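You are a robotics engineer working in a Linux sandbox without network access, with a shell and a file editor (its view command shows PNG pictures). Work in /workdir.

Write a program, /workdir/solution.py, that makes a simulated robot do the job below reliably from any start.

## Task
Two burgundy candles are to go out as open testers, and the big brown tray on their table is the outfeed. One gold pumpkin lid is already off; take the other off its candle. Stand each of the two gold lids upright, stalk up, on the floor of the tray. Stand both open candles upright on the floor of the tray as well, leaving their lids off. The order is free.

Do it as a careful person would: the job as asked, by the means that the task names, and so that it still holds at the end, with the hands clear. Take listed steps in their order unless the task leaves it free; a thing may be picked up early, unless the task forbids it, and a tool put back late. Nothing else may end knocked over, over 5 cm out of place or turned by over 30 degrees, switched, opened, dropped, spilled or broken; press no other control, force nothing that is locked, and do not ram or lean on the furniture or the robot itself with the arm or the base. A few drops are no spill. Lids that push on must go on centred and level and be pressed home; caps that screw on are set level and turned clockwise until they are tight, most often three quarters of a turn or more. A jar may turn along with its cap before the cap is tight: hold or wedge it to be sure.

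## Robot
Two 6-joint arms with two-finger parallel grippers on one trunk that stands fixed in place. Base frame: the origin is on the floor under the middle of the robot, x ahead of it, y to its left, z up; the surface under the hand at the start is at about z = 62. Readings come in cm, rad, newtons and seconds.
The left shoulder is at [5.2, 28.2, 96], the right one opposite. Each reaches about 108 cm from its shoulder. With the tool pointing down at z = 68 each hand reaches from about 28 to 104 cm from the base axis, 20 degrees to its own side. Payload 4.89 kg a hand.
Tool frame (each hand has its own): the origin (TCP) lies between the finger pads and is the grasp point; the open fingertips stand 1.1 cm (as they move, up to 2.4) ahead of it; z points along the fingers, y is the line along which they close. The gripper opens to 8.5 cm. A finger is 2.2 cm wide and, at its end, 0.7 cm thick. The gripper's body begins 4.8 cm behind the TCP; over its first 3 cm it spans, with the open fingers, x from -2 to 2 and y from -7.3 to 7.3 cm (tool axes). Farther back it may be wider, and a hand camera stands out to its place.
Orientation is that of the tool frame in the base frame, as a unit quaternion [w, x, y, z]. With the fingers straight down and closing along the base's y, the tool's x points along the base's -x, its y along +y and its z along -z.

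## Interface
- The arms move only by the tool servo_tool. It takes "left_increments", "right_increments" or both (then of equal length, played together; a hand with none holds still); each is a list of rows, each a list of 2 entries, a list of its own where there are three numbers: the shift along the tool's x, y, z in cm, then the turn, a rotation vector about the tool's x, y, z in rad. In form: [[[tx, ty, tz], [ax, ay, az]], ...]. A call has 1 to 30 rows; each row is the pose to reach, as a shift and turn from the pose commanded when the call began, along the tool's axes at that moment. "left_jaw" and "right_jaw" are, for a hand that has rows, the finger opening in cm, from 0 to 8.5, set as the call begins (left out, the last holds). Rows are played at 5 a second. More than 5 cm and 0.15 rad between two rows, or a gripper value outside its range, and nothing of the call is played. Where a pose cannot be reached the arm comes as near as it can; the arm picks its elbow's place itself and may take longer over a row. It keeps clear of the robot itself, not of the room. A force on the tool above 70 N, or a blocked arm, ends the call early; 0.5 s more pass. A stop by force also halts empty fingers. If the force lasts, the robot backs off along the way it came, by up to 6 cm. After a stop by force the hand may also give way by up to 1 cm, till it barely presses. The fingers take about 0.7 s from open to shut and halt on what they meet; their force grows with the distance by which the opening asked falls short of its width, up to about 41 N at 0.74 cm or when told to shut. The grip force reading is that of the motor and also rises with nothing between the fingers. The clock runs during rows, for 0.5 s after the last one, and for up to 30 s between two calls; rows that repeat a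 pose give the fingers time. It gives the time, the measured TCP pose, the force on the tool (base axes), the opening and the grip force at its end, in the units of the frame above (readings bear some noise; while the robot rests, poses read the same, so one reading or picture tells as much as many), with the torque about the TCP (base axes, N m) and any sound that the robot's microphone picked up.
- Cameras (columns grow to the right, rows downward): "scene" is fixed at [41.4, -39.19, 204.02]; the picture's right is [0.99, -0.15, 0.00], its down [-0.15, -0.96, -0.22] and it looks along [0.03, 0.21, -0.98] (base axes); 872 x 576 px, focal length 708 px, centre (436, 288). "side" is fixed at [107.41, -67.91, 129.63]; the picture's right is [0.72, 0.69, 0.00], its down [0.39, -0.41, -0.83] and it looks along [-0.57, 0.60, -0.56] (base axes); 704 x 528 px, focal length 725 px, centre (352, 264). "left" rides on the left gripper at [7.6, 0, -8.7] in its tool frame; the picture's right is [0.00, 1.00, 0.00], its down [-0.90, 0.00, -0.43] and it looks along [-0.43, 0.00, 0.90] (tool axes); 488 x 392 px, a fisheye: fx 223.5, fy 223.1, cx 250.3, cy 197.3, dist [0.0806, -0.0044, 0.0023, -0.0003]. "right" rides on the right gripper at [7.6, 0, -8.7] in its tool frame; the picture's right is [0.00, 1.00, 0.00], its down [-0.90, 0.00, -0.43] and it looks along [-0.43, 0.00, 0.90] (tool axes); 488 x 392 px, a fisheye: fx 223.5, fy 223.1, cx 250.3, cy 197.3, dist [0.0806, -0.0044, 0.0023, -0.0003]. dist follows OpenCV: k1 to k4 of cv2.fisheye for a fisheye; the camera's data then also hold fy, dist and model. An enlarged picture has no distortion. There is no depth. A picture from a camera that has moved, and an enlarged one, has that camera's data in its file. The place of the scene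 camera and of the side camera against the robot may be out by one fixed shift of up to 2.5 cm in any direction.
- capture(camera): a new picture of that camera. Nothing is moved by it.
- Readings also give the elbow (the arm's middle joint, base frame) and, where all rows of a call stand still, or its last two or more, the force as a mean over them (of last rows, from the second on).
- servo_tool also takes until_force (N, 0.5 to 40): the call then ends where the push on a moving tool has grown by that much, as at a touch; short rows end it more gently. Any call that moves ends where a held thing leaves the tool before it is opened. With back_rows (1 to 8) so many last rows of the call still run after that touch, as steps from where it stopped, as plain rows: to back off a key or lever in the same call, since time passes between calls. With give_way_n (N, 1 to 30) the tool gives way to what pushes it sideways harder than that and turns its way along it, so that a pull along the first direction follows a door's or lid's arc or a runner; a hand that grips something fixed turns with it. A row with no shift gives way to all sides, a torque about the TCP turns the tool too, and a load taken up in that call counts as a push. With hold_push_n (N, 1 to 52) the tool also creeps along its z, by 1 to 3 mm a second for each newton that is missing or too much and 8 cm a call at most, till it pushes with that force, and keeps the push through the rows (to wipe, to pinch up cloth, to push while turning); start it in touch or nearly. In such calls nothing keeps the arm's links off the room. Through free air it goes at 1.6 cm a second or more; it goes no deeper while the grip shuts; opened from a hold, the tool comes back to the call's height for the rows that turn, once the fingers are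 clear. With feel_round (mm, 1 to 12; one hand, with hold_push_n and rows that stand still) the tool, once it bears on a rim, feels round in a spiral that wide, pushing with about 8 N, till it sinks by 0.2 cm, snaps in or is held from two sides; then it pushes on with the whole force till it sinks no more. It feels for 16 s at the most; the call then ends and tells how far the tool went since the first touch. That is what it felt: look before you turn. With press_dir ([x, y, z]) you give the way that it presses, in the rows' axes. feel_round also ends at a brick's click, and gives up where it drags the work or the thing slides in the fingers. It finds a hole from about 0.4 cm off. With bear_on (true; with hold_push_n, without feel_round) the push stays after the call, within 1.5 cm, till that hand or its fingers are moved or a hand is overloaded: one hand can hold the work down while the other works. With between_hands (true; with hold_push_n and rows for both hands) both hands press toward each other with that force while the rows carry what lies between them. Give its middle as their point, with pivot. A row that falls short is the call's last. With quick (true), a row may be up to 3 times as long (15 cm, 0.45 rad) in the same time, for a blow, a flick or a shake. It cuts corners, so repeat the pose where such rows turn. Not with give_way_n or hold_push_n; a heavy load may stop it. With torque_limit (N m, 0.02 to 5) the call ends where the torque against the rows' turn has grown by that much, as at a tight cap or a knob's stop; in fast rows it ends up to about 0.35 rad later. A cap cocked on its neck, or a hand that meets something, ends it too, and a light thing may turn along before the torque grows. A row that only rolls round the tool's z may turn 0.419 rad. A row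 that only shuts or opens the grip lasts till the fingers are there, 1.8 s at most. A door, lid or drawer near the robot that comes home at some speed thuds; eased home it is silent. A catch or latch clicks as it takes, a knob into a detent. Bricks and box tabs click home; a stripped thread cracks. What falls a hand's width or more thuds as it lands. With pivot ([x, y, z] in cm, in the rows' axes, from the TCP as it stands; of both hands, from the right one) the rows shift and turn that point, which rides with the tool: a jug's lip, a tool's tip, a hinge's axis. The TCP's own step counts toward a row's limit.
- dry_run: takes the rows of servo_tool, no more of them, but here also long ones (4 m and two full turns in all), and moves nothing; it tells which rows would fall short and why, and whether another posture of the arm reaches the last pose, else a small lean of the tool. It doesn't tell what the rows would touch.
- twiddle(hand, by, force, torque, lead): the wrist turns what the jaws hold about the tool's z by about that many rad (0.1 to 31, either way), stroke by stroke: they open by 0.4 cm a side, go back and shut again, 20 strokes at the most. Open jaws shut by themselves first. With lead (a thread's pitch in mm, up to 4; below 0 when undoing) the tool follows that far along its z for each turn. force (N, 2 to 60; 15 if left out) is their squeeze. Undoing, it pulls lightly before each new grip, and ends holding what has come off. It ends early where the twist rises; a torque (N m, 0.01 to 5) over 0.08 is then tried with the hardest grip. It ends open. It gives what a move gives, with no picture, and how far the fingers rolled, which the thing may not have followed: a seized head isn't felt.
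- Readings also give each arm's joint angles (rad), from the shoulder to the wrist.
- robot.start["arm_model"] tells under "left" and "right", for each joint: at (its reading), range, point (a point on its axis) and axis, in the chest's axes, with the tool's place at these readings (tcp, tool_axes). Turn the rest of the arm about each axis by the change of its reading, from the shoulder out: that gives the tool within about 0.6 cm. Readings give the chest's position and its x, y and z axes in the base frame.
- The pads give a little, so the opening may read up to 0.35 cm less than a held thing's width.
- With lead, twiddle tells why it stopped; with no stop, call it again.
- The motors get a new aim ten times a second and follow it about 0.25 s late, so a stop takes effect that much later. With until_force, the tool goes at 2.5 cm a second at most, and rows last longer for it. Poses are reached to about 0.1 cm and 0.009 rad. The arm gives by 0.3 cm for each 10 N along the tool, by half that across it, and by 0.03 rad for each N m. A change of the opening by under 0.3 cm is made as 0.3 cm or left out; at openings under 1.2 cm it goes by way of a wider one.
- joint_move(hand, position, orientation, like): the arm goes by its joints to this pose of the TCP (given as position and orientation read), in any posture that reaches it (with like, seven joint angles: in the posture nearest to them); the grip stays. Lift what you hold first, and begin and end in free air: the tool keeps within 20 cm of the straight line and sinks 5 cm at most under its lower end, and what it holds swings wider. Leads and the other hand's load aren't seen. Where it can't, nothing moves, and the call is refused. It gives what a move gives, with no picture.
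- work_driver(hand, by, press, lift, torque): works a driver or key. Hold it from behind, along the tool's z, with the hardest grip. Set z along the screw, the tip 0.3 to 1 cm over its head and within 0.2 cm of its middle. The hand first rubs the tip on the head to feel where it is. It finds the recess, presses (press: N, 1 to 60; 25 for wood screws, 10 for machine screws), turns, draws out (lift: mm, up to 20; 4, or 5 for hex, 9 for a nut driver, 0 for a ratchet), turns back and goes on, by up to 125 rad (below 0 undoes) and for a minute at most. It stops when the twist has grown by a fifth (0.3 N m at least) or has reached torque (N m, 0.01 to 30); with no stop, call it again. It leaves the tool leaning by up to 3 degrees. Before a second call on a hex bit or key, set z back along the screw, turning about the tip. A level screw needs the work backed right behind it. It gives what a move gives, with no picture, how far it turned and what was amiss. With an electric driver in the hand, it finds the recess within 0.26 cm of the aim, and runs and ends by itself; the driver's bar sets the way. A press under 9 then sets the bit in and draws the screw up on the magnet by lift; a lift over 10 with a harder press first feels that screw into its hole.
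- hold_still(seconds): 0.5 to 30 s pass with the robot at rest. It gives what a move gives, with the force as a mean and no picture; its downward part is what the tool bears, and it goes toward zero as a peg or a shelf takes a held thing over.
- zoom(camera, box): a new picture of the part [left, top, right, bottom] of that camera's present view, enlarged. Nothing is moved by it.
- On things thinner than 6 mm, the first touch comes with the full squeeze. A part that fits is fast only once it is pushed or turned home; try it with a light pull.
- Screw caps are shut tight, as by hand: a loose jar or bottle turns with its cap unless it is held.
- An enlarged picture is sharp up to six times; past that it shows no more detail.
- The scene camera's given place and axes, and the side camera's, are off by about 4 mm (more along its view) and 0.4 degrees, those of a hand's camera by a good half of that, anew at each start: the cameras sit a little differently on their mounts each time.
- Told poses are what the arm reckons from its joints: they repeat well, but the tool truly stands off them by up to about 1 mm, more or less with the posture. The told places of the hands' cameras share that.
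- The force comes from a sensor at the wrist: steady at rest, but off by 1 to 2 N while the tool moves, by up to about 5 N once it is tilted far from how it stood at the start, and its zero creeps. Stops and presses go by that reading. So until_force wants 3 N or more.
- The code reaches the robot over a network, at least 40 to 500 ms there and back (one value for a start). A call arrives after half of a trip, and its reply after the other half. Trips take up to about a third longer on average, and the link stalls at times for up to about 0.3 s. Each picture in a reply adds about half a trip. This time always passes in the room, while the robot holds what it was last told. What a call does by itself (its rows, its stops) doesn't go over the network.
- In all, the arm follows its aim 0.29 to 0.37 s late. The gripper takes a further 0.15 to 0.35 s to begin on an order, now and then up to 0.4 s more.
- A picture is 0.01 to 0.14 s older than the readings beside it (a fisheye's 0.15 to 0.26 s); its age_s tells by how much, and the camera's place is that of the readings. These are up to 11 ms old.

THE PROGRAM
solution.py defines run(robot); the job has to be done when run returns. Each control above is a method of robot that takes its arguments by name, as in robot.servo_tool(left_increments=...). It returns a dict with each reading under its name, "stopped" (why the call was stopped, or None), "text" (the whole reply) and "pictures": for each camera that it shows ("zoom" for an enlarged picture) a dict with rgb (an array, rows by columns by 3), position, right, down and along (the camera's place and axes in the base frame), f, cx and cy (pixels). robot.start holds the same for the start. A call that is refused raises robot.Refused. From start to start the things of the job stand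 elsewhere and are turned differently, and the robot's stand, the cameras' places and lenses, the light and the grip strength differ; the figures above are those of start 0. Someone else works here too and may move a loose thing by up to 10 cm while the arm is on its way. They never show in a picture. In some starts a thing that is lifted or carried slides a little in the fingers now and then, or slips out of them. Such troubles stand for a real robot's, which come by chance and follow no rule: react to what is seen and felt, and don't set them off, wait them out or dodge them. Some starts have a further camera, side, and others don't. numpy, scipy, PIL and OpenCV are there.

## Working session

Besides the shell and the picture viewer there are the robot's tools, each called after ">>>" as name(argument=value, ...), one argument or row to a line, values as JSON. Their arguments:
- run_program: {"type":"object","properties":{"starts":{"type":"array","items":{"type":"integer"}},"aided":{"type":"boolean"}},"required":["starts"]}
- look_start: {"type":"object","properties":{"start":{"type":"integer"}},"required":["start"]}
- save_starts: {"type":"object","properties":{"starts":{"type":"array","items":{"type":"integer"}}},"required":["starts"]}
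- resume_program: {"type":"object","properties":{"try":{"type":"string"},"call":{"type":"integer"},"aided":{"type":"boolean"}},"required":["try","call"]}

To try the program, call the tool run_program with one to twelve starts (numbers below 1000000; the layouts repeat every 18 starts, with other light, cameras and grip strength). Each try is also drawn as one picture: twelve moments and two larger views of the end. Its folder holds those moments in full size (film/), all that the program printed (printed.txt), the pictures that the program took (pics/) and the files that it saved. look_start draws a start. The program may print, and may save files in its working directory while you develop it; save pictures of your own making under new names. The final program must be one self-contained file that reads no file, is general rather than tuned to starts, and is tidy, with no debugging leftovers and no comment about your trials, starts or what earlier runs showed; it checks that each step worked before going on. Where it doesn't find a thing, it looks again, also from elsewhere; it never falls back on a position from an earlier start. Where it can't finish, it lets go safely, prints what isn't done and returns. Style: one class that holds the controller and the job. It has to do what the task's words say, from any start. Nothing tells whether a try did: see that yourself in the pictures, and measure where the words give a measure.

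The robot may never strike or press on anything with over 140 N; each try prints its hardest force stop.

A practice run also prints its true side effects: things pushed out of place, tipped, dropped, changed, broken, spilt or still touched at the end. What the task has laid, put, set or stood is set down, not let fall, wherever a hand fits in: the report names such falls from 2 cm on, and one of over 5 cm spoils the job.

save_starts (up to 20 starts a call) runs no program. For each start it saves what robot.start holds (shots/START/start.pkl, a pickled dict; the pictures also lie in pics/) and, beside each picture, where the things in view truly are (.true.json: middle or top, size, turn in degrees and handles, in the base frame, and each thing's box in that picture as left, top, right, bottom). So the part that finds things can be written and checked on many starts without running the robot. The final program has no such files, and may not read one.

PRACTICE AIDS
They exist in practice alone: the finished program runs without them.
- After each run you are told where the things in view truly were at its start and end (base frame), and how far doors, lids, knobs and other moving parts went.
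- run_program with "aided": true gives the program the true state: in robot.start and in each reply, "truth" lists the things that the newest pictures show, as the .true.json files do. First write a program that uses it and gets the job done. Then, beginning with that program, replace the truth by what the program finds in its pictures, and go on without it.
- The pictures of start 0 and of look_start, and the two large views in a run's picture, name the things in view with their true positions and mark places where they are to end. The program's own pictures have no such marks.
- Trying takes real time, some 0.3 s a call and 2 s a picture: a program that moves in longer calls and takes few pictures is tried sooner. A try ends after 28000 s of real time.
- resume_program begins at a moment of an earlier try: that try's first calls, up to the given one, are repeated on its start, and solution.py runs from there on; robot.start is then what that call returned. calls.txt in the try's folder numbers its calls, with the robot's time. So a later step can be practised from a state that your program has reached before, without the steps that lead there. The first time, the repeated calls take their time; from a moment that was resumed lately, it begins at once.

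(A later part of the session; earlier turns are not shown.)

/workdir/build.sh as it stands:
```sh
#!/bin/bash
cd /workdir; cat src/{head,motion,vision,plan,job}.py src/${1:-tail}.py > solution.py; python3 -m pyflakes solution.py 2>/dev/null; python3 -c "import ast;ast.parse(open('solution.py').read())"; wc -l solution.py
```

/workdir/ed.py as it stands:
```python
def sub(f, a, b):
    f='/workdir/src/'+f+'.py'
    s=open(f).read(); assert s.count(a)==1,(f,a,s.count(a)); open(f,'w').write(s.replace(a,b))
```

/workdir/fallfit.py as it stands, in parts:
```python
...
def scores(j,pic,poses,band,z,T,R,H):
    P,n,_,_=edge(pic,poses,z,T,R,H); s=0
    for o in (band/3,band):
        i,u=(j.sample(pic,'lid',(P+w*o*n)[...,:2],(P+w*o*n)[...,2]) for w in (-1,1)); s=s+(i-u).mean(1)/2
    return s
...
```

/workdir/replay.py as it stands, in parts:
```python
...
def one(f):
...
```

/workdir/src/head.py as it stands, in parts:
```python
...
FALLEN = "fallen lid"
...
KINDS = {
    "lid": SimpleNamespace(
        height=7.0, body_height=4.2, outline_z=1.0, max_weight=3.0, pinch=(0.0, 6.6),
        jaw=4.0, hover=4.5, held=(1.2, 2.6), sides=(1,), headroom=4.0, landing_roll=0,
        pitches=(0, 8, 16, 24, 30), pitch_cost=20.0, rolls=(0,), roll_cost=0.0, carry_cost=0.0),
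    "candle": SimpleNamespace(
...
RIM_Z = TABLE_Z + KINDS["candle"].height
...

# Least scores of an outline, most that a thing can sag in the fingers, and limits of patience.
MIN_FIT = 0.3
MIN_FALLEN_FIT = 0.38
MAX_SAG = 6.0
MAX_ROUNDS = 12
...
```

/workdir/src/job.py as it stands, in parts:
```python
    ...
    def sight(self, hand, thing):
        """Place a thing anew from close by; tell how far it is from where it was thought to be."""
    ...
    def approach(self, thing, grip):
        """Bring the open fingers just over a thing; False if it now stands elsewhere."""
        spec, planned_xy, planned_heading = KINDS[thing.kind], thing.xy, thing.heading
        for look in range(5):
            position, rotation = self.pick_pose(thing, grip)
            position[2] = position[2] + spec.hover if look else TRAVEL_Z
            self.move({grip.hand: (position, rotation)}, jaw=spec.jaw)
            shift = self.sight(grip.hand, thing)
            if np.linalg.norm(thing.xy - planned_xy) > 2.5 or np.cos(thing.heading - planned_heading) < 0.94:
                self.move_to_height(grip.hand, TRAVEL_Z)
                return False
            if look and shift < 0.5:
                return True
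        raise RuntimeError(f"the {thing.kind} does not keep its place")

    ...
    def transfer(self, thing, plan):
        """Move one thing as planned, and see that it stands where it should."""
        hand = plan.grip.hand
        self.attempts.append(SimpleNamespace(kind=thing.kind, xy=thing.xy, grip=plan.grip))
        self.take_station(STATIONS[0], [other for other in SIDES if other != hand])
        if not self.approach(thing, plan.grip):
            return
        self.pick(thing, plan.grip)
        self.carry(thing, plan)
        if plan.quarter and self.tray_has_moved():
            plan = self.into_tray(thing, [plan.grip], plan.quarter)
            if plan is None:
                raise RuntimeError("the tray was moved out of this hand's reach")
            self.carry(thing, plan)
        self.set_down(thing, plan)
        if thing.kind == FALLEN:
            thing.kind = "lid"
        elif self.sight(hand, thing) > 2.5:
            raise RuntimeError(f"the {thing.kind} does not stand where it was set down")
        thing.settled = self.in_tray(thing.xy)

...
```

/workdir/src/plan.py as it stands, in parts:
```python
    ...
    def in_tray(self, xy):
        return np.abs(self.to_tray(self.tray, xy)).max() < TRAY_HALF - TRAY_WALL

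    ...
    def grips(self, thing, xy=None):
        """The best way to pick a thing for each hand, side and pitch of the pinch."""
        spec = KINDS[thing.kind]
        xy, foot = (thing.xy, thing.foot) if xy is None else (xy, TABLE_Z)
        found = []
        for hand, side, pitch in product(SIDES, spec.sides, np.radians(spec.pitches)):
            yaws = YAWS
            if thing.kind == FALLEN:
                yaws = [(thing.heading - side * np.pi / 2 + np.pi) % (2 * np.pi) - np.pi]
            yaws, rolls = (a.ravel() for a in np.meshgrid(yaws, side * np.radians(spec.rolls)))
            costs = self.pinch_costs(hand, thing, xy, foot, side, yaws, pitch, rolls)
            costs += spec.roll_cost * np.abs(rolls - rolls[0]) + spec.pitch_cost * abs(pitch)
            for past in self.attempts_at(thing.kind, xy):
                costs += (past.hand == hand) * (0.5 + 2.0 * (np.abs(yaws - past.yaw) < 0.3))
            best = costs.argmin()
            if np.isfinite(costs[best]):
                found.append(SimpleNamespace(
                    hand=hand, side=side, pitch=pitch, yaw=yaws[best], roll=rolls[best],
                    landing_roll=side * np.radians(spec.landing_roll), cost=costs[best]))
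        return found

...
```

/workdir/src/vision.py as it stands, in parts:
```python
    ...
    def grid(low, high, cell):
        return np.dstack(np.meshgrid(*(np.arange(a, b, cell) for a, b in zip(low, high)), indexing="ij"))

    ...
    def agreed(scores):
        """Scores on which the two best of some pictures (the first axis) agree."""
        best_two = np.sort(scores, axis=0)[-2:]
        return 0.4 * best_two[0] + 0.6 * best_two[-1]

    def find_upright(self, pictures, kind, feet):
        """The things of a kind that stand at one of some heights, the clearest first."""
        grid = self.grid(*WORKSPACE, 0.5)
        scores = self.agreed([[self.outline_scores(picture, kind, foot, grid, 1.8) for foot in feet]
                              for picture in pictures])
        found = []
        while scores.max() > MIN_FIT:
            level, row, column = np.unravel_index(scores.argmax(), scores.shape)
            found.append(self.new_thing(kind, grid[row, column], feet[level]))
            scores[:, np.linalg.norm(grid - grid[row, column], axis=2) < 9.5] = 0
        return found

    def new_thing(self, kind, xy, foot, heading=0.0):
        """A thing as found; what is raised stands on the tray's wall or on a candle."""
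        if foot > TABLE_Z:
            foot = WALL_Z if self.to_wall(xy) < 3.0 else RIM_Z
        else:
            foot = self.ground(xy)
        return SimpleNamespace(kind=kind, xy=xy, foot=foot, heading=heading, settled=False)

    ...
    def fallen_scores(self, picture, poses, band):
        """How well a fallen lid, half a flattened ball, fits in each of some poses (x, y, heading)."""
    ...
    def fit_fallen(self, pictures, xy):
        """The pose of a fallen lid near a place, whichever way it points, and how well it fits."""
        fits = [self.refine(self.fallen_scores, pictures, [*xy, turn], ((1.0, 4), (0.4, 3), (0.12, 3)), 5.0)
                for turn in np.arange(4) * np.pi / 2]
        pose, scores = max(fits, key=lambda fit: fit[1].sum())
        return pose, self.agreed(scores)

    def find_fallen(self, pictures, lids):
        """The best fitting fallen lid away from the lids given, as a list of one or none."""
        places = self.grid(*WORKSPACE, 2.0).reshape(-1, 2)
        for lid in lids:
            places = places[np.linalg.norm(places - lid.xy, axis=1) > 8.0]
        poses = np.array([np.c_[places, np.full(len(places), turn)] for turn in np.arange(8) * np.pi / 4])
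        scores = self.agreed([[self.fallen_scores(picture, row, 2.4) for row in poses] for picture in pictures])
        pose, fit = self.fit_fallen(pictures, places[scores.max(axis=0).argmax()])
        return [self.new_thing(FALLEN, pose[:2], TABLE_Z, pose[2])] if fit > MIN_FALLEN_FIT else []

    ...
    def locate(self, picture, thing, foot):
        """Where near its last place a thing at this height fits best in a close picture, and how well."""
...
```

```bash
cd /workdir && python3 - <<'E'
from ed import sub
sub('head','''# Least scores of an outline, most that a thing can sag in the fingers, and limits of patience.
MIN_FIT = 0.3
MIN_FALLEN_FIT = 0.38
MAX_SAG''','''# Least scores of an outline, and by how much a fallen lid must fit better than an upright one.
MIN_FIT = 0.3
MIN_FALLEN_FIT = 0.38
FALLEN_MARGIN = 0.25

# Most that a thing can sag in the fingers, and limits of patience.
MAX_SAG''')
sub('vision','''            level, row, column = np.unravel_index(scores.argmax(), scores.shape)
            found.append(self.new_thing(kind, grid[row, column], feet[level]))
            scores[:, np.linalg.norm(grid - grid[row, column], axis=2) < 9.5] = 0
''','''            level, row, column = np.unravel_index(scores.argmax(), scores.shape)
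            xy = grid[row, column]
            if kind != "lid" or not self.has_tipped(pictures, xy, scores.max()):
                found.append(self.new_thing(kind, xy, feet[level]))
            scores[:, np.linalg.norm(grid - xy, axis=2) < 9.5] = 0
''')
sub('vision','''    def find_fallen(self, pictures, lids):''','''    def has_tipped(self, pictures, xy, upright_fit):
        """Whether what passes for an upright lid looks much more like a fallen one."""
        return self.fit_fallen(pictures, xy)[1] > upright_fit + FALLEN_MARGIN

    def find_fallen(self, pictures, lids):''')
sub('vision','''        scores = self.agreed([[self.fallen_scores(picture, row, 2.4) for row in poses] for picture in pictures])
''','''        scores = self.agreed([[self.fallen_scores(picture, row, 2.4) for row in poses]
                              for picture in pictures])
''')
sub('job','''        if thing.kind == FALLEN:
            pose, fit = self.fit_fallen([picture], thing.xy)
            xy, thing.heading = pose[:2], pose[2]
        else:
            xy, fit = self.locate(picture, thing, thing.foot)
        if fit < MIN_FIT - 0.1 * self.in_tray(xy):
            raise RuntimeError(f"the {thing.kind} is not where it was seen")
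        if thing.kind == "lid" and thing.foot < RIM_Z and self.locate(picture, thing, RIM_Z)[1] > fit + 0.1:
            raise RuntimeError("the lid stands higher than it seemed to")
''','''        if thing.kind != FALLEN:
            xy, fit = self.locate(picture, thing, thing.foot)
        if thing.kind == "lid" and thing.foot < RIM_Z:
            if self.locate(picture, thing, RIM_Z)[1] > fit + 0.1:
                raise RuntimeError("the lid stands higher than it seemed to")
            if self.has_tipped([picture], thing.xy, fit):
                thing.kind = FALLEN
        if thing.kind == FALLEN:
            pose, fit = self.fit_fallen([picture], thing.xy)
            xy, thing.heading = pose[:2], pose[2]
        if fit < MIN_FIT - 0.1 * self.in_tray(xy):
            raise RuntimeError(f"the {thing.kind} is not where it was seen")
''')
sub('job','''        """Bring the open fingers just over a thing; False if it now stands elsewhere."""
        spec, planned_xy, planned_heading = KINDS[thing.kind], thing.xy, thing.heading
''','''        """Bring the open fingers just over a thing; False if it is not as the grip was planned for."""
        spec, planned = KINDS[thing.kind], SimpleNamespace(**vars(thing))
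''')
sub('job','''            if np.linalg.norm(thing.xy - planned_xy) > 2.5 or np.cos(thing.heading - planned_heading) < 0.94:
''','''            if (thing.kind != planned.kind or np.linalg.norm(thing.xy - planned.xy) > 2.5
                    or np.cos(thing.heading - planned.heading) < 0.94):
''')
sub('job','''        elif self.sight(hand, thing) > 2.5:
''','''        elif self.sight(hand, thing) > 2.5 or thing.kind == FALLEN:
''')
E
./build.sh; python3 loadpics.py 2>&1 | cut -c1-220 | head -16; python3 replay.py 'runs/007*' 'runs/008*' 'runs/01[125]*' | cut -c1-260
```

```text
874 solution.py
3 2 [0.19 0.11 0.07] (array([ 55.68, -43.24,   2.81]), np.float32(0.19353157)) [('lid', [64.0, -8.0], np.float64(62.0)), ('lid', [53.0, -39.0], 69.8)]
24 2 [0.3  0.21 0.16] (array([ 62.6 , -47.8 ,   3.42]), np.float32(0.59315336)) [('lid', [64.0, -8.0], np.float64(62.0)), ('fallen lid', [63.0, -48.0], np.float64(62.0))]
24 4 [0.33 0.26 0.24] (array([ 62.72, -47.8 ,   3.45]), np.float32(0.65897405)) [('lid', [64.0, -8.0], np.float64(62.0)), ('fallen lid', [63.0, -48.0], np.float64(62.0))]
24 6 [0.39 0.32 0.3 ] (array([ 62.84, -47.8 ,   3.47]), np.float32(0.68884027)) [('lid', [64.0, -8.0], np.float64(62.0)), ('fallen lid', [63.0, -48.0], np.float64(62.0))]
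75 2 [0.29 0.19 0.16] (array([ 62.72, -47.8 ,   3.49]), np.float32(0.6059461)) [('fallen lid', [63.0, -48.0], np.float64(62.0))]
75 4 [0.33 0.25 0.25] (array([ 62.88, -47.8 ,   3.48]), np.float32(0.6924455)) [('lid', [40.0, -84.0], np.float64(62.4)), ('fallen lid', [63.0, -48.0], np.float64(62.0))]
86 2 [0.29 0.21 0.16] (array([ 62.72, -47.8 ,   3.44]), np.float32(0.5987534)) [('fallen lid', [63.0, -48.0], np.float64(62.0))]
86 4 [0.33 0.25 0.24] (array([ 62.72, -47.8 ,   3.44]), np.float32(0.6491822)) [('lid', [40.0, -84.0], np.float64(62.4)), ('fallen lid', [63.0, -48.0], np.float64(62.0))]
86 6 [0.33 0.25 0.24] (array([ 62.72, -47.8 ,   3.46]), np.float32(0.66223246)) [('lid', [40.0, -84.0], np.float64(62.4)), ('fallen lid', [63.0, -48.0], np.float64(62.0))]
101 2 [0.29 0.2  0.16] (array([ 62.72, -47.92,   3.43]), np.float32(0.59883374)) [('fallen lid', [63.0, -48.0], np.float64(62.0))]
101 4 [0.33 0.25 0.25] (array([ 62.72, -47.8 ,   3.47]), np.float32(0.6725655)) [('lid', [40.0, -84.0], np.float64(62.4)), ('fallen lid', [63.0, -48.0], np.float64(62.0))]
101 6 [0.33 0.25 0.25] (array([ 62.72, -47.8 ,   3.46]), np.float32(0.671847)) [('lid', [40.0, -84.0], np.float64(62.4)), ('fallen lid', [63.0, -48.0], np.float64(62.0))]
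162 2 [0.3  0.2  0.17] (array([ 62.72, -47.92,   3.41]), np.float32(0.6097908)) [('fallen lid', [63.0, -48.0], np.float64(62.0))]
162 4 [0.33 0.25 0.23] (array([ 62.84, -47.8 ,   3.46]), np.float32(0.67764235)) [('lid', [40.0, -84.0], np.float64(62.4)), ('fallen lid', [63.0, -48.0], np.float64(62.0))]
162 6 [0.33 0.25 0.23] (array([ 62.72, -47.8 ,   3.49]), np.float32(0.66417444)) [('lid', [40.0, -84.0], np.float64(62.4)), ('fallen lid', [63.0, -48.0], np.float64(62.0))]
61 [np.float32(0.22), np.float32(0.17), np.float32(0.14)] (array([ 62.88, -48.08,   3.54]), np.float32(0.75794375))
007_start13 n2 tray e0.3 l0.0 l0.2 c0.4 c0.2 | n4 tray e0.2 l0.9 l1.2 c0.4 c0.4
007_start14 n2 tray e1.0 l0.8 l1.1 c0.7 c1.1 | n6 tray e0.8 l0.8 f1.5 c0.7 c1.5 | n6 tray e0.8 l0.2 f1.4 c0.7 c0.8 | n6 tray e0.8 l0.6 f1.3 c0.5 c0.9
007_start15 n2 tray e0.5 l0.6 l0.1 c0.1 c0.6 | n2 tray e0.4 l0.2 l0.1 c0.1 c0.5 | n2 tray e0.5 l0.2 l0.1 c0.2 c0.4
007_start16 n2 tray e0.5 l0.1 l0.5 c0.6 c0.5 | n2 tray e0.4 l0.2 l0.3 c0.1 c0.1
007_start17 n2 tray e0.3 l0.3 l0.4 c0.1 c0.4 | n2 tray e0.2 l0.5 l0.1 c0.3 c0.4
007_start2 n2 tray e0.5 l0.5 l0.3 c0.4 c0.3 | n2 tray e0.5 l0.3 l0.5 c0.5 c0.6
007_start5 n2 tray e0.2 l0.2 l0.4 c0.2 c0.4 | n2 tray e0.3 l0.2 l0.1 c0.2 c0.4
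008_start18 n2 tray e0.3 l0.6 l0.2 c0.8 c0.2 | n2 tray e0.4 l0.1 l0.2 c0.4 c0.5
008_start19 n2 tray e0.5 l0.2 l0.5 c0.4 c0.5 | n2 tray e0.6 l0.6 l0.5 c0.3 c0.3
008_start20 n2 tray e0.5 l0.0 l0.4 c0.4 c0.4 | n2 tray e0.4 l0.6 l0.2 c0.5 c0.2
008_start21 n2 tray e0.5 l0.4 l0.3 c0.4 c0.4 | n2 tray e0.4 l0.5 l0.0 c0.6 c0.4
008_start22 n2 tray e0.3 l0.7 l0.8 c0.5 c0.8 | n2 tray e0.2 l0.4 l0.4 c0.3 c0.2
008_start23 n2 tray e0.4 l0.5 l0.9 c0.3 c0.5 | n2 tray e0.4 l0.6 l0.4 c0.8 c0.7
008_start24 n2 tray e0.5 l0.6 l0.3 c0.9 c0.3 | n4 tray e0.5 l0.4 l0.4 c0.1 c0.1
008_start25 n2 tray e0.4 l0.6 l0.4 c0.4 c0.4 | n2 tray e0.4 l0.8 l0.3 c0.3 c0.0
008_start26 n2 tray e0.1 l0.5 l0.1 c0.6 c0.5 | n2 tray e0.1 l0.3 l0.4 c0.3 c0.4
008_start27 n2 tray e0.5 l0.6 l0.6 c0.7 c0.6 | n2 tray e0.5 l0.2 l0.6 c0.4 c0.5
008_start28 n2 tray e0.5 l0.6 l0.8 c0.8 c0.8 | n2 tray e0.5 l0.5 l0.1 c0.8 c0.6
008_start29 n2 tray e0.6 l0.5 l0.6 c0.2 c0.6 | n6 tray e0.6 l0.5 c0.2 c0.6 MISSING | n6 tray e0.6 l0.6 c0.7 c0.3 MISSING
011_start41 n2 tray e0.2 l0.3 l0.6 c0.5 c0.6 | n2 tray e0.2 l0.1 l0.3 c0.5 c0.6 | n2 tray e0.2 l0.3 l0.6 c0.1 c0.6 | n2 tray e0.2 l0.8 l0.1 c0.3 c0.4
011_start45 n2 tray e0.4 l0.2 l0.3 c0.2 c0.3 | n6 tray e0.5 l0.2 f0.3 c0.2 c0.3 | n2 tray e0.4 l0.1 l0.1 c0.3 c0.3 | n2 tray e0.3 l0.1 l0.1 c0.6 c0.5
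011_start46 n2 tray e0.5 l0.5 l0.6 c0.6 c0.6 | n6 tray e0.7 l0.5 f0.3 c0.6 c0.4 | n6 tray e0.7 l0.2 f0.4 c0.6 c0.4 | n6 tray e0.7 l1.4 f0.3 c0.7 c0.4 | n6 tray e0.6 l1.4 f0.3 c0.6 c0.7
011_start52 n2 tray e0.7 l0.5 l0.6 c0.7 c0.6 | n4 tray e0.5 l0.6 l3.4BAD c0.5 c0.7 | n4 tray e0.6 l0.8 l3.4BAD c0.5 c0.7 | n4 tray e0.4 l1.1 l3.4BAD c0.5 c0.7 | n4 tray e0.4 l0.8 l3.4BAD c0.5 c0.7 | n6 tray e0.4 l0.8 l3.4BAD c0.4 c0.5 | n6 tray e0.6 l0.8 l3.4B
012_start36 n2 tray e0.8 l0.6 l0.5 c0.8 c0.5 | n6 tray e0.5 l0.5 f0.7 c0.7 c0.4 | n6 tray e0.6 l0.6 f0.6 c0.5 c0.6
012_start37 n2 tray e0.2 l0.2 l0.0 c0.1 c0.0 | n6 tray e0.1 l0.5 f0.3 c0.1 c0.1 | n6 tray e0.1 l0.5 f0.5 c0.1 c0.1 | n6 tray e0.1 l0.3 f0.5 c0.1 c0.6 | n6 tray e0.1 l0.3 f0.2 c0.2 c0.1
012_start44 n2 tray e0.5 l0.1 l0.1 c0.6 c0.1 | n2 tray e0.4 l0.1 l0.4 c0.8 c3.8BAD | n2 tray e0.3 l0.3 l0.3 c0.5 c0.4
012_start46 n2 tray e0.6 l0.5 l0.6 c0.6 c0.6 | n2 tray e0.6 l0.4 l0.6 c0.6 c0.5 | n2 tray e0.6 l0.5 l0.2 c0.6 c0.8
012_start49 n2 tray e1.0 l0.5 l0.7 c0.4 c0.7 | n6 tray e0.5 l0.5 f0.9 c0.4 c1.1 | n2 tray e0.6 l0.2 l0.2 c0.4 c0.7
012_start50 n2 tray e0.5 l0.4 l0.4 c0.6 c0.4 | n6 tray e0.3 l0.1 f0.3 c0.4 c0.4 | n2 tray e0.4 l0.2 l0.4 c0.4 c0.2
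015_start112 n2 tray e0.2 l0.0 l0.3 c0.2 c0.3 | n2 tray e0.3 l0.5 l0.3 c0.4 c0.3
015_start124 n2 tray e0.9 l0.6 l0.6 c0.7 c0.6 | n2 tray e0.7 l0.1 l0.1 c0.6 c0.4
```

>>> run_program(
  starts=[222],
)

```text
start 222: the program ran to its end; ended at 252 s after 125 calls; force stops 0; side effects: none; picture: runs/017_start222/film.png
truly, at the start (base frame, cm): gold pumpkin lid middle [63.3, -7.4, 65.5], turned 135.0 degrees; upper left wreath tray top [40.4, -73.0, 62.4], turned -134.0 degrees; burgundy candle middle [52.9, -38.7, 65.9], turned -83.0 degrees; gold pumpkin lid middle [52.9, -38.7, 73.4], turned -83.0 degrees; burgundy candle middle [40.6, -0.7, 65.9], turned 125.0 degrees; kraft wreath tray middle [40.3, -73.1, 67.2], turned -134.0 degrees
truly, at the end (base frame, cm): gold pumpkin lid middle [40.2, -84.3, 65.9], turned 136.0 degrees; upper left wreath tray top [40.4, -73.0, 62.4], turned -134.0 degrees; burgundy candle middle [40.4, -62.1, 66.3], turned -88.0 degrees; gold pumpkin lid middle [51.3, -72.7, 65.9], turned -82.0 degrees; burgundy candle middle [29.0, -73.2, 66.3], turned 65.0 degrees
Setback: a move was stopped (stopped in row 5 (right hand): the held thing left the tool; the commanded pose is now the measured one).
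Done: both lids and both open candles stand in the tray.
```

View /workdir/runs/017_start222/film.png

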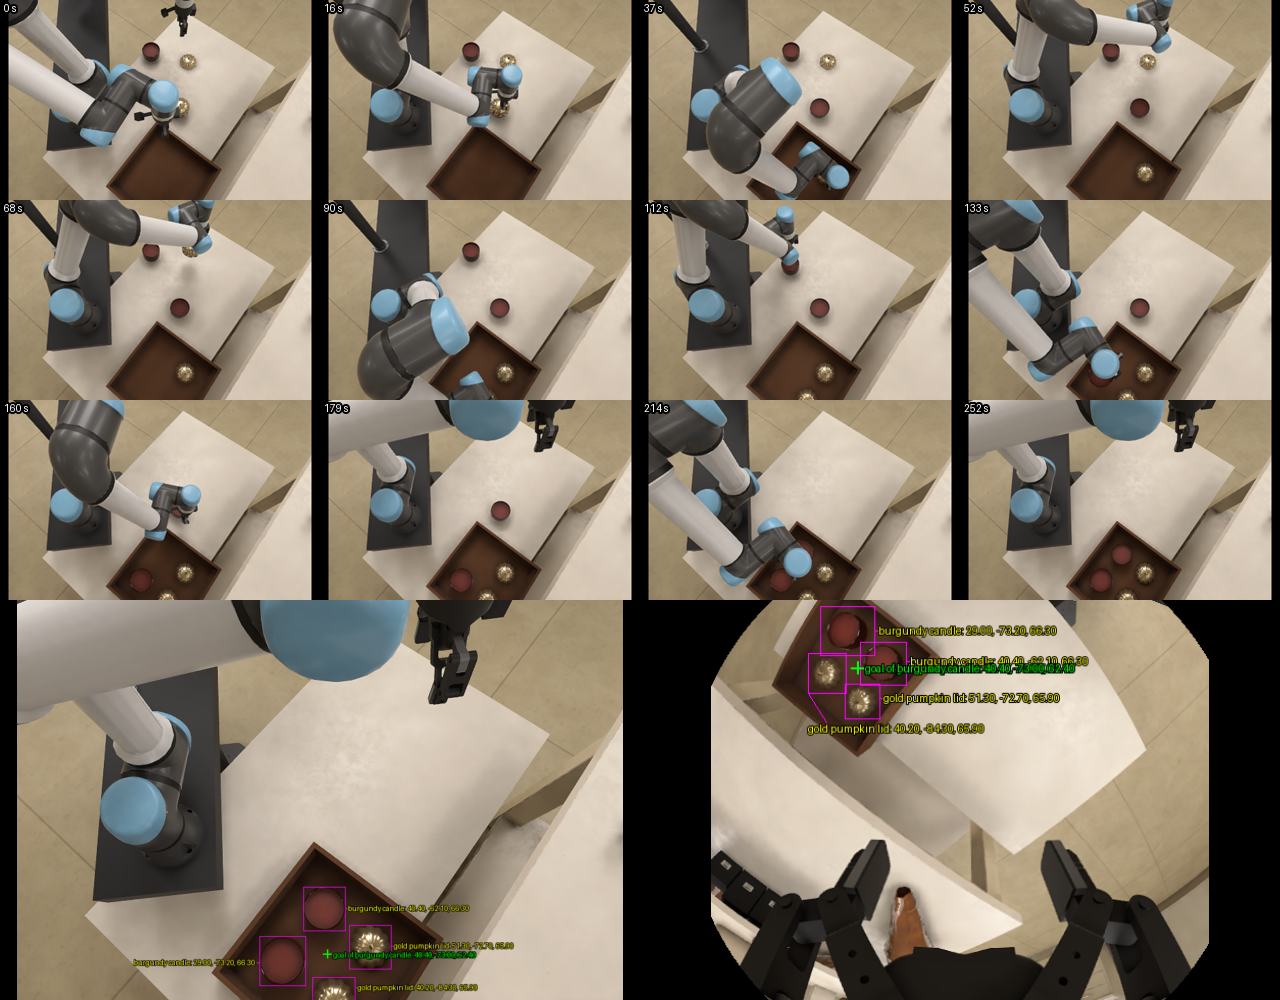

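```bash
cd /workdir && sed -n 1,70p runs/017_start222/calls.txt | cut -c1-170
```

```text
1 5.2 s servo_tool
2 5.4 s capture
3 5.8 s capture
4 11.1 s servo_tool
5 11.3 s capture
6 13.0 s servo_tool
7 13.2 s capture
8 14.8 s servo_tool
9 16.2 s hold_still
10 19.4 s servo_tool
11 21.7 s servo_tool
12 23.3 s servo_tool
13 24.7 s hold_still
14 26.1 s servo_tool
15 30.0 s servo_tool
16 30.2 s capture
17 30.6 s capture
18 36.9 s servo_tool
19 39.6 s servo_tool
20 41.0 s hold_still
21 43.0 s servo_tool
22 45.5 s servo_tool
23 45.7 s capture
24 52.0 s servo_tool
25 52.2 s capture
26 54.4 s servo_tool
27 54.6 s capture
28 56.3 s servo_tool
29 57.6 s hold_still
30 60.9 s servo_tool
31 63.0 s servo_tool
32 64.6 s servo_tool
33 65.9 s hold_still
34 68.2 s servo_tool
35 75.0 s servo_tool
36 76.9 s servo_tool
37 77.1 s capture
38 77.5 s capture
39 83.6 s servo_tool
40 86.2 s servo_tool
41 87.5 s hold_still
42 89.8 s servo_tool
43 92.2 s servo_tool
44 92.5 s capture
45 99.7 s servo_tool
46 101.9 s servo_tool
47 102.1 s capture
48 104.0 s servo_tool
49 104.2 s capture
50 106.2 s servo_tool
51 107.7 s servo_tool
52 108.0 s capture
53 109.7 s servo_tool
54 109.9 s capture
55 111.9 s servo_tool
56 112.1 s capture
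57 113.7 s servo_tool
58 115.1 s hold_still
59 118.3 s servo_tool
60 120.4 s servo_tool
61 122.1 s servo_tool
62 123.5 s hold_still
63 125.9 s servo_tool
64 132.8 s servo_tool
65 134.8 s servo_tool
66 135.1 s capture
67 135.4 s capture
68 141.9 s servo_tool
69 144.8 s servo_tool
70 146.2 s hold_still
```

```bash
cd /workdir && sed -n 10,26p runs/016_start222/calls.txt | cut -c1-170; cat runs/016_start222/printed.txt | head
```

```text
10 19.1 s servo_tool
11 21.3 s servo_tool
12 23.0 s servo_tool
13 24.3 s hold_still
14 25.8 s servo_tool
15 28.6 s servo_tool
16 30.0 s servo_tool
17 34.9 s servo_tool
18 35.1 s capture
19 35.5 s capture
20 40.1 s servo_tool
21 40.3 s capture
22 40.7 s capture
23 45.0 s servo_tool
24 50.2 s servo_tool
25 50.5 s capture
26 52.5 s servo_tool
Setback: a move was stopped (stopped in row 10 (right hand): the held thing left the tool; the commanded pose is now the measured one).
Setback: the lid is not where it was seen.
Setback: the lid is not where it was seen.
Setback: the lid is not where it was seen.
Setback: the lid is not where it was seen.
Not done: 1 of the two lids could not be stood in the tray.
```

>>> resume_program(
  try="016_start222",
  call=16,
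)

```text
start 222: the program ran to its end; ended at 312 s after 124 calls; force stops 0; side effects: none; picture: runs/018_start222/film.png
truly, at the start (base frame, cm): gold pumpkin lid middle [63.3, -7.4, 65.5], turned 135.0 degrees; upper left wreath tray top [40.4, -73.0, 62.4], turned -134.0 degrees; burgundy candle middle [52.9, -38.7, 65.9], turned -83.0 degrees; gold pumpkin lid middle [52.9, -38.7, 73.4], turned -83.0 degrees; burgundy candle middle [40.6, -0.7, 65.9], turned 125.0 degrees; kraft wreath tray middle [40.3, -73.1, 67.2], turned -134.0 degrees
truly, at the end (base frame, cm): gold pumpkin lid middle [28.7, -73.1, 65.9], turned 85.0 degrees; upper left wreath tray top [40.4, -73.0, 62.4], turned -134.0 degrees; burgundy candle middle [51.5, -72.9, 66.3], turned -83.0 degrees; gold pumpkin lid middle [40.2, -84.4, 65.9], turned -30.0 degrees; burgundy candle middle [39.6, -62.1, 66.3], turned 108.0 degrees
Done: both lids and both open candles stand in the tray.
```

View /workdir/runs/018_start222/film.png

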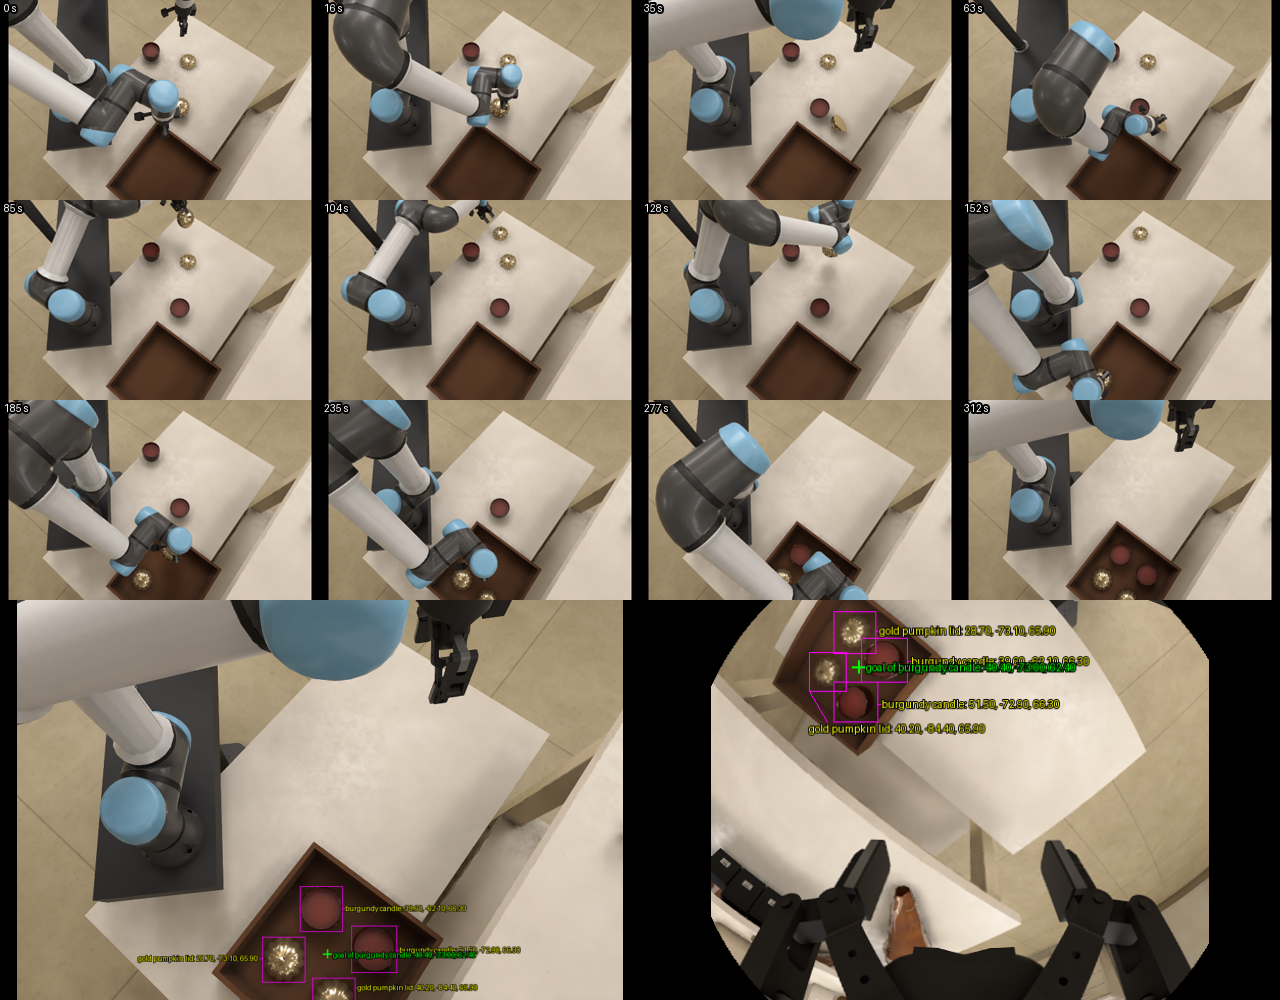

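```bash
cd /workdir && cp solution.py old/solution_v3.py && rm -rf old/src_v3 && cp -r src old/src_v3 && awk 'length>110{print FILENAME": "FNR": "length}' solution.py
```

```text
(no output)
```

>>> run_program(
  starts=[333,334,335,336,337,338,339,340,341],
)

```text
start 333: the program ran to its end; ended at 217 s after 110 calls; force stops 0; side effects: none; picture: runs/019_start333/film.png
truly, at the start (base frame, cm): gold pumpkin lid middle [55.0, 30.7, 65.5], turned 180.0 degrees; upper left wreath tray top [68.0, -38.3, 62.4], turned 158.0 degrees; burgundy candle middle [71.6, 22.3, 65.9], turned -104.0 degrees; gold pumpkin lid middle [71.6, 22.3, 73.4], turned -104.0 degrees; burgundy candle middle [59.7, 0.9, 65.9], turned -29.0 degrees; kraft wreath tray middle [67.9, -38.2, 67.2], turned 159.0 degrees
truly, at the end (base frame, cm): gold pumpkin lid middle [72.1, -49.1, 65.9], turned 150.0 degrees; upper left wreath tray top [68.0, -38.3, 62.4], turned 158.0 degrees; burgundy candle middle [77.7, -34.1, 66.3], turned -97.0 degrees; gold pumpkin lid middle [61.1, -27.6, 65.9], turned -106.0 degrees; burgundy candle middle [56.8, -43.2, 66.3], turned -36.0 degrees
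Setback: a move was stopped (stopped in row 6 (right hand): the held thing left the tool; the commanded pose is now the measured one).
Done: both lids and both open candles stand in the tray.

start 334: the program ran to its end; ended at 203 s after 95 calls; force stops 0; side effects: none; picture: runs/019_start334/film.png
truly, at the start (base frame, cm): gold pumpkin lid middle [46.4, 25.0, 65.5], turned -180.0 degrees; upper left wreath tray top [51.3, -41.3, 62.4], turned -14.0 degrees; burgundy candle middle [74.3, 28.0, 65.9], turned 8.0 degrees; gold pumpkin lid middle [74.3, 28.0, 73.4], turned 8.0 degrees; burgundy candle middle [63.8, 1.5, 65.9], turned -178.0 degrees; kraft wreath tray middle [51.4, -41.3, 67.2], turned -13.0 degrees
truly, at the end (base frame, cm): gold pumpkin lid middle [57.1, -50.9, 65.9], turned -180.0 degrees; upper left wreath tray top [51.3, -41.3, 62.4], turned -14.0 degrees; burgundy candle middle [41.2, -46.1, 66.3], turned 11.0 degrees; gold pumpkin lid middle [44.9, -31.6, 65.9], turned 8.0 degrees; burgundy candle middle [60.5, -35.2, 66.3], turned 168.0 degrees
Done: both lids and both open candles stand in the tray.

start 335: the program ran to its end; ended at 177 s after 90 calls; force stops 0; side effects: none; picture: runs/019_start335/film.png
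truly, at the start (base frame, cm): gold pumpkin lid middle [55.0, 7.7, 65.5], turned -180.0 degrees; upper left wreath tray top [84.1, -47.9, 62.4], turned 177.0 degrees; burgundy candle middle [95.1, -8.4, 65.9], turned 7.0 degrees; gold pumpkin lid middle [95.1, -8.4, 73.4], turned 7.0 degrees; burgundy candle middle [42.7, -9.0, 65.9], turned 59.0 degrees
truly, at the end (base frame, cm): gold pumpkin lid middle [75.3, -55.4, 65.9], turned 180.0 degrees; upper left wreath tray top [84.1, -47.9, 62.4], turned 177.0 degrees; burgundy candle middle [91.5, -40.2, 66.3], turned 62.0 degrees; gold pumpkin lid middle [91.0, -56.1, 65.9], turned -2.0 degrees; burgundy candle middle [76.1, -39.4, 66.3], turned 39.0 degrees
Done: both lids and both open candles stand in the tray.

start 336: the program ran to its end; ended at 212 s after 92 calls; force stops 0; side effects: none; picture: runs/019_start336/film.png
truly, at the start (base frame, cm): gold pumpkin lid middle [68.4, 30.0, 65.5], turned 180.0 degrees; upper left wreath tray top [79.2, -27.1, 62.4], turned 131.0 degrees; burgundy candle middle [87.0, 8.5, 65.9], turned 82.0 degrees; gold pumpkin lid middle [87.0, 8.5, 73.4], turned 82.0 degrees; burgundy candle middle [45.4, 20.4, 65.9], turned -6.0 degrees; kraft wreath tray middle [79.1, -27.0, 67.2], turned 132.0 degrees
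truly, at the end (base frame, cm): gold pumpkin lid middle [66.4, -25.1, 65.9], turned 179.0 degrees; upper left wreath tray top [79.2, -27.1, 62.4], turned 131.0 degrees; burgundy candle middle [79.7, -16.1, 66.3], turned 170.0 degrees; gold pumpkin lid middle [90.3, -27.9, 65.9], turned 61.0 degrees; burgundy candle middle [78.8, -38.6, 66.3], turned -3.0 degrees
Done: both lids and both open candles stand in the tray.

start 337: the program ran to its end; ended at 221 s after 105 calls; force stops 0; side effects: none; picture: runs/019_start337/film.png
truly, at the start (base frame, cm): gold pumpkin lid middle [55.0, 15.5, 65.5], turned -180.0 degrees; upper left wreath tray top [69.1, -42.5, 62.4], turned 179.0 degrees; burgundy candle middle [74.2, 6.5, 65.9], turned -61.0 degrees; gold pumpkin lid middle [74.2, 6.5, 73.4], turned -61.0 degrees; burgundy candle middle [45.8, -14.2, 65.9], turned -156.0 degrees; kraft wreath tray middle [69.0, -42.5, 67.2], turned -180.0 degrees
truly, at the end (base frame, cm): gold pumpkin lid middle [76.7, -50.6, 65.9], turned 180.0 degrees; upper left wreath tray top [69.1, -42.5, 62.4], turned 179.0 degrees; burgundy candle middle [60.6, -34.8, 66.3], turned -86.0 degrees; gold pumpkin lid middle [77.0, -34.6, 65.9], turned -76.0 degrees; burgundy candle middle [61.1, -50.7, 66.3], turned -154.0 degrees
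Setback: a move was stopped (stopped in row 3 (right hand): the held thing left the tool; the commanded pose is now the measured one).
Done: both lids and both open candles stand in the tray.

start 338: the program ran to its end; ended at 223 s after 110 calls; force stops 0; side effects: gilt candle/cap was dropped, not set down; gold pumpkin lid was let fall 9 cm into its place; picture: runs/019_start338/film.png
truly, at the start (base frame, cm): gold pumpkin lid middle [60.0, 21.1, 65.5], turned 180.0 degrees; upper left wreath tray top [78.1, -35.2, 62.4], turned 153.0 degrees; burgundy candle middle [85.3, 3.3, 65.9], turned -11.0 degrees; gold pumpkin lid middle [85.3, 3.3, 73.4], turned -11.0 degrees; burgundy candle middle [41.4, 5.1, 65.9], turned 62.0 degrees; kraft wreath tray middle [78.0, -35.1, 67.2], turned 154.0 degrees
truly, at the end (base frame, cm): gold pumpkin lid middle [81.2, -45.8, 65.9], turned 179.0 degrees; upper left wreath tray top [78.1, -35.2, 62.4], turned 153.0 degrees; burgundy candle middle [73.4, -24.5, 66.3], turned 29.0 degrees; gold pumpkin lid middle [88.3, -31.4, 65.9], turned -31.0 degrees; burgundy candle middle [66.9, -38.7, 66.3], turned 60.0 degrees
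Setback: the lid is not in the fingers.
Done: both lids and both open candles stand in the tray.

start 339: the program ran to its end; ended at 276 s after 117 calls; force stops 0; side effects: none; picture: runs/019_start339/film.png
truly, at the start (base frame, cm): gold pumpkin lid middle [55.0, 40.1, 65.5], turned 180.0 degrees; upper left wreath tray top [68.3, -42.1, 62.4], turned -86.0 degrees; burgundy candle middle [70.5, 40.7, 65.9], turned 178.0 degrees; gold pumpkin lid middle [70.5, 40.7, 73.4], turned 178.0 degrees; burgundy candle middle [37.6, 14.5, 65.9], turned 24.0 degrees
truly, at the end (base frame, cm): gold pumpkin lid middle [76.6, -49.9, 65.9], turned 130.0 degrees; upper left wreath tray top [68.3, -42.1, 62.4], turned -86.0 degrees; burgundy candle middle [75.4, -34.0, 66.3], turned 162.0 degrees; gold pumpkin lid middle [59.1, -34.8, 65.9], turned 128.0 degrees; burgundy candle middle [60.7, -51.1, 66.3], turned 22.0 degrees
Done: both lids and both open candles stand in the tray.

start 340: the program ran to its end; ended at 207 s after 92 calls; force stops 0; side effects: none; picture: runs/019_start340/film.png
truly, at the start (base frame, cm): gold pumpkin lid middle [43.9, 35.0, 65.5], turned 180.0 degrees; upper left wreath tray top [69.0, -26.6, 62.4], turned 154.0 degrees; burgundy candle middle [67.5, 22.8, 65.9], turned -138.0 degrees; gold pumpkin lid middle [67.5, 22.8, 73.4], turned -138.0 degrees; burgundy candle middle [35.9, 19.1, 65.9], turned 39.0 degrees; kraft wreath tray middle [68.9, -26.5, 67.2], turned 155.0 degrees
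truly, at the end (base frame, cm): gold pumpkin lid middle [72.3, -37.4, 65.9], turned -180.0 degrees; upper left wreath tray top [69.0, -26.6, 62.4], turned 154.0 degrees; burgundy candle middle [79.7, -23.2, 66.3], turned -164.0 degrees; gold pumpkin lid middle [64.7, -16.2, 65.9], turned -138.0 degrees; burgundy candle middle [57.9, -30.4, 66.3], turned 36.0 degrees
Done: both lids and both open candles stand in the tray.

start 341: the program ran to its end; ended at 263 s after 131 calls; force stops 0; side effects: none; picture: runs/019_start341/film.png
truly, at the start (base frame, cm): gold pumpkin lid middle [60.0, 36.8, 65.5], turned -180.0 degrees; upper left wreath tray top [79.3, -37.1, 62.4], turned -109.0 degrees; burgundy candle middle [94.7, 23.3, 65.9], turned -169.0 degrees; gold pumpkin lid middle [94.7, 23.3, 73.4], turned -169.0 degrees; burgundy candle middle [52.6, 0.4, 65.9], turned 146.0 degrees; kraft wreath tray middle [79.3, -37.2, 67.2], turned -109.0 degrees
truly, at the end (base frame, cm): gold pumpkin lid middle [84.1, -47.5, 65.9], turned 129.0 degrees; upper left wreath tray top [79.3, -37.1, 62.4], turned -109.0 degrees; burgundy candle middle [89.6, -32.2, 66.3], turned 145.0 degrees; gold pumpkin lid middle [72.0, -26.2, 65.9], turned 162.0 degrees; burgundy candle middle [69.1, -42.4, 66.3], turned 144.0 degrees
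Done: both lids and both open candles stand in the tray.
```

View /workdir/runs/019_start338/film.png

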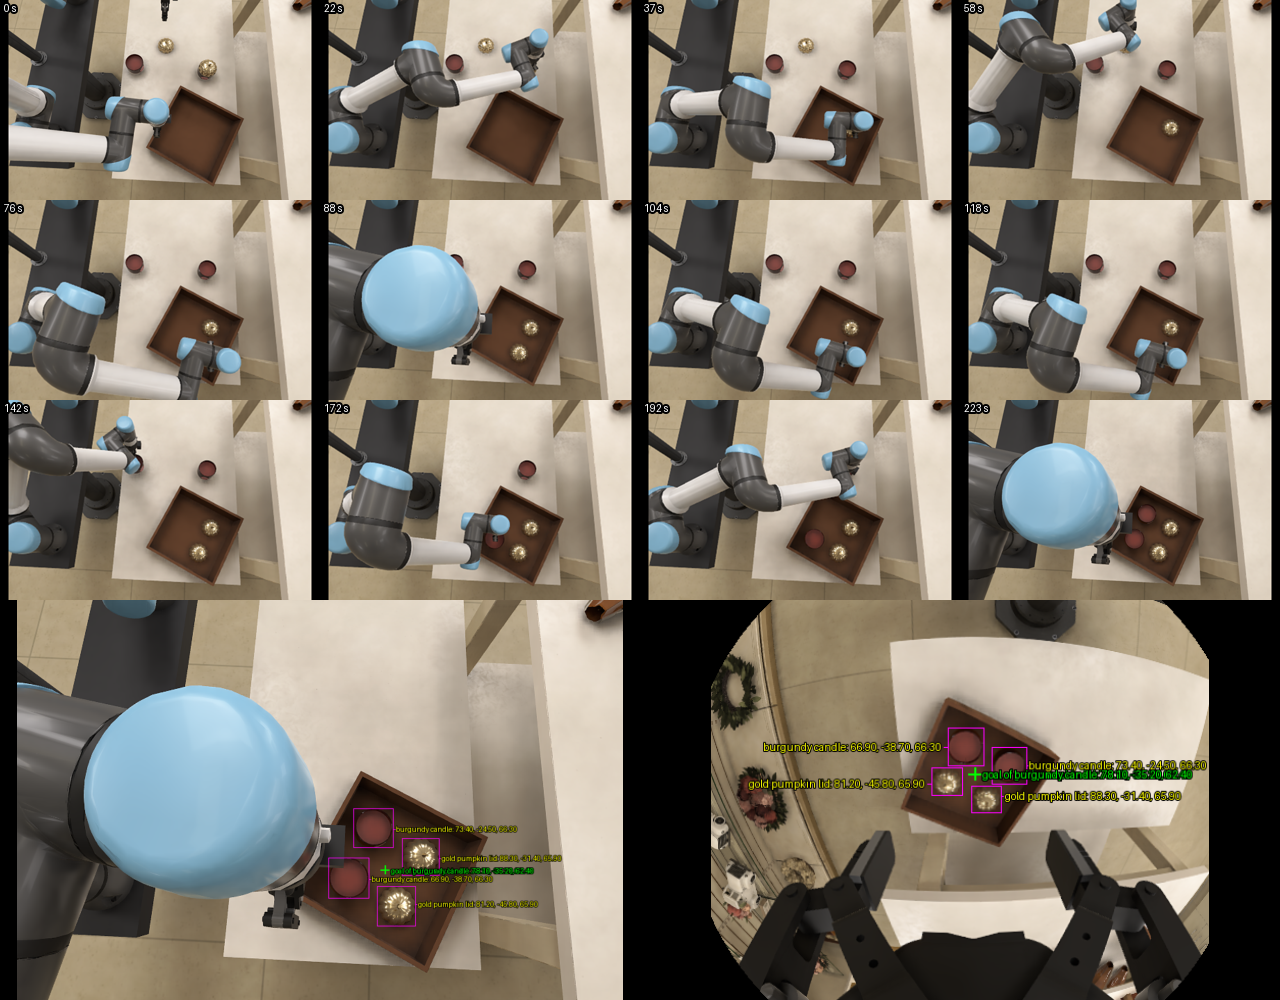

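```bash
cd /workdir && ls runs/019_start338 runs/019_start338/film; paste -sd' ' runs/019_start338/calls.txt | sed 's/servo_tool/S/g; s/capture/C/g; s/hold_still/H/g; s/ s / /g' | fold -w 200; ls runs/019_start338/pics/*.png | xargs -n1 basename | tr '\n' ' '
```

```text
runs/019_start338:
calls.txt
film
film.png
pics
printed.txt
solution.py

runs/019_start338/film:
00_0s.png
01_22s.png
02_37s.png
03_58s.png
04_76s.png
05_88s.png
06_104s.png
07_118s.png
08_142s.png
09_172s.png
10_192s.png
11_223s.png
1 4.0 S 2 4.2 C 3 4.6 C 4 11.4 S 5 11.7 C 6 13.3 S 7 13.5 C 8 15.2 S 9 16.5 H 10 19.8 S 11 22.1 S 12 23.8 S 13 25.1 H 14 26.6 S 15 30.5 S 16 30.8 C 17 31.1 C 18 37.4 S 19 40.5 S 20 41.8 H 21 44.1 S 22
 46.6 S 23 46.8 C 24 52.7 S 25 52.9 C 26 55.1 S 27 55.3 C 28 57.0 S 29 58.3 H 30 61.6 S 31 63.9 S 32 65.6 S 33 66.9 H 34 69.2 S 35 76.0 S 36 77.2 S 37 77.3 C 38 77.7 C 39 80.7 S 40 82.4 S 41 87.3 S 42
 87.5 C 43 87.9 C 44 93.4 S 45 93.7 C 46 95.6 S 47 95.8 C 48 97.5 S 49 98.8 H 50 102.2 S 51 104.5 S 52 106.2 S 53 107.5 H 54 109.8 S 55 111.3 S 56 111.5 C 57 111.8 C 58 118.1 S 59 121.1 S 60 122.5 H 6
1 124.8 S 62 127.3 S 63 127.5 C 64 133.9 S 65 134.1 C 66 136.0 S 67 136.2 C 68 137.8 S 69 139.2 H 70 142.4 S 71 144.8 S 72 146.5 S 73 147.8 H 74 150.3 S 75 155.6 S 76 155.8 C 77 156.2 C 78 162.7 S 79 
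165.1 S 80 166.4 H 81 167.9 S 82 169.2 H 83 171.8 S 84 174.0 S 85 174.3 C 86 178.2 S 87 178.4 C 88 180.3 S 89 180.5 C 90 182.2 S 91 183.5 H 92 186.8 S 93 189.1 S 94 190.8 S 95 192.1 H 96 194.6 S 97 19
8.1 S 98 198.3 C 99 198.7 C 100 205.2 S 101 207.9 S 102 209.2 H 103 210.7 S 104 212.0 H 105 214.5 S 106 216.8 S 107 217.1 C 108 221.9 S 109 222.2 C 110 222.5 C
000_left.png 000_right.png 000_scene.png 000_side.png 002_left.png 003_right.png 006_right.png 008_right.png 020_left.png 021_right.png 029_right.png 032_right.png 034_right.png 048_left.png 049_right.png 054_left.png 056_right.png 059_right.png 061_right.png 073_left.png 074_right.png 082_right.png 085_right.png 087_right.png 098_left.png 099_right.png 109_right.png 111_right.png 113_right.png 124_left.png 125_right.png 135_right.png 137_left.png 138_right.png 
```

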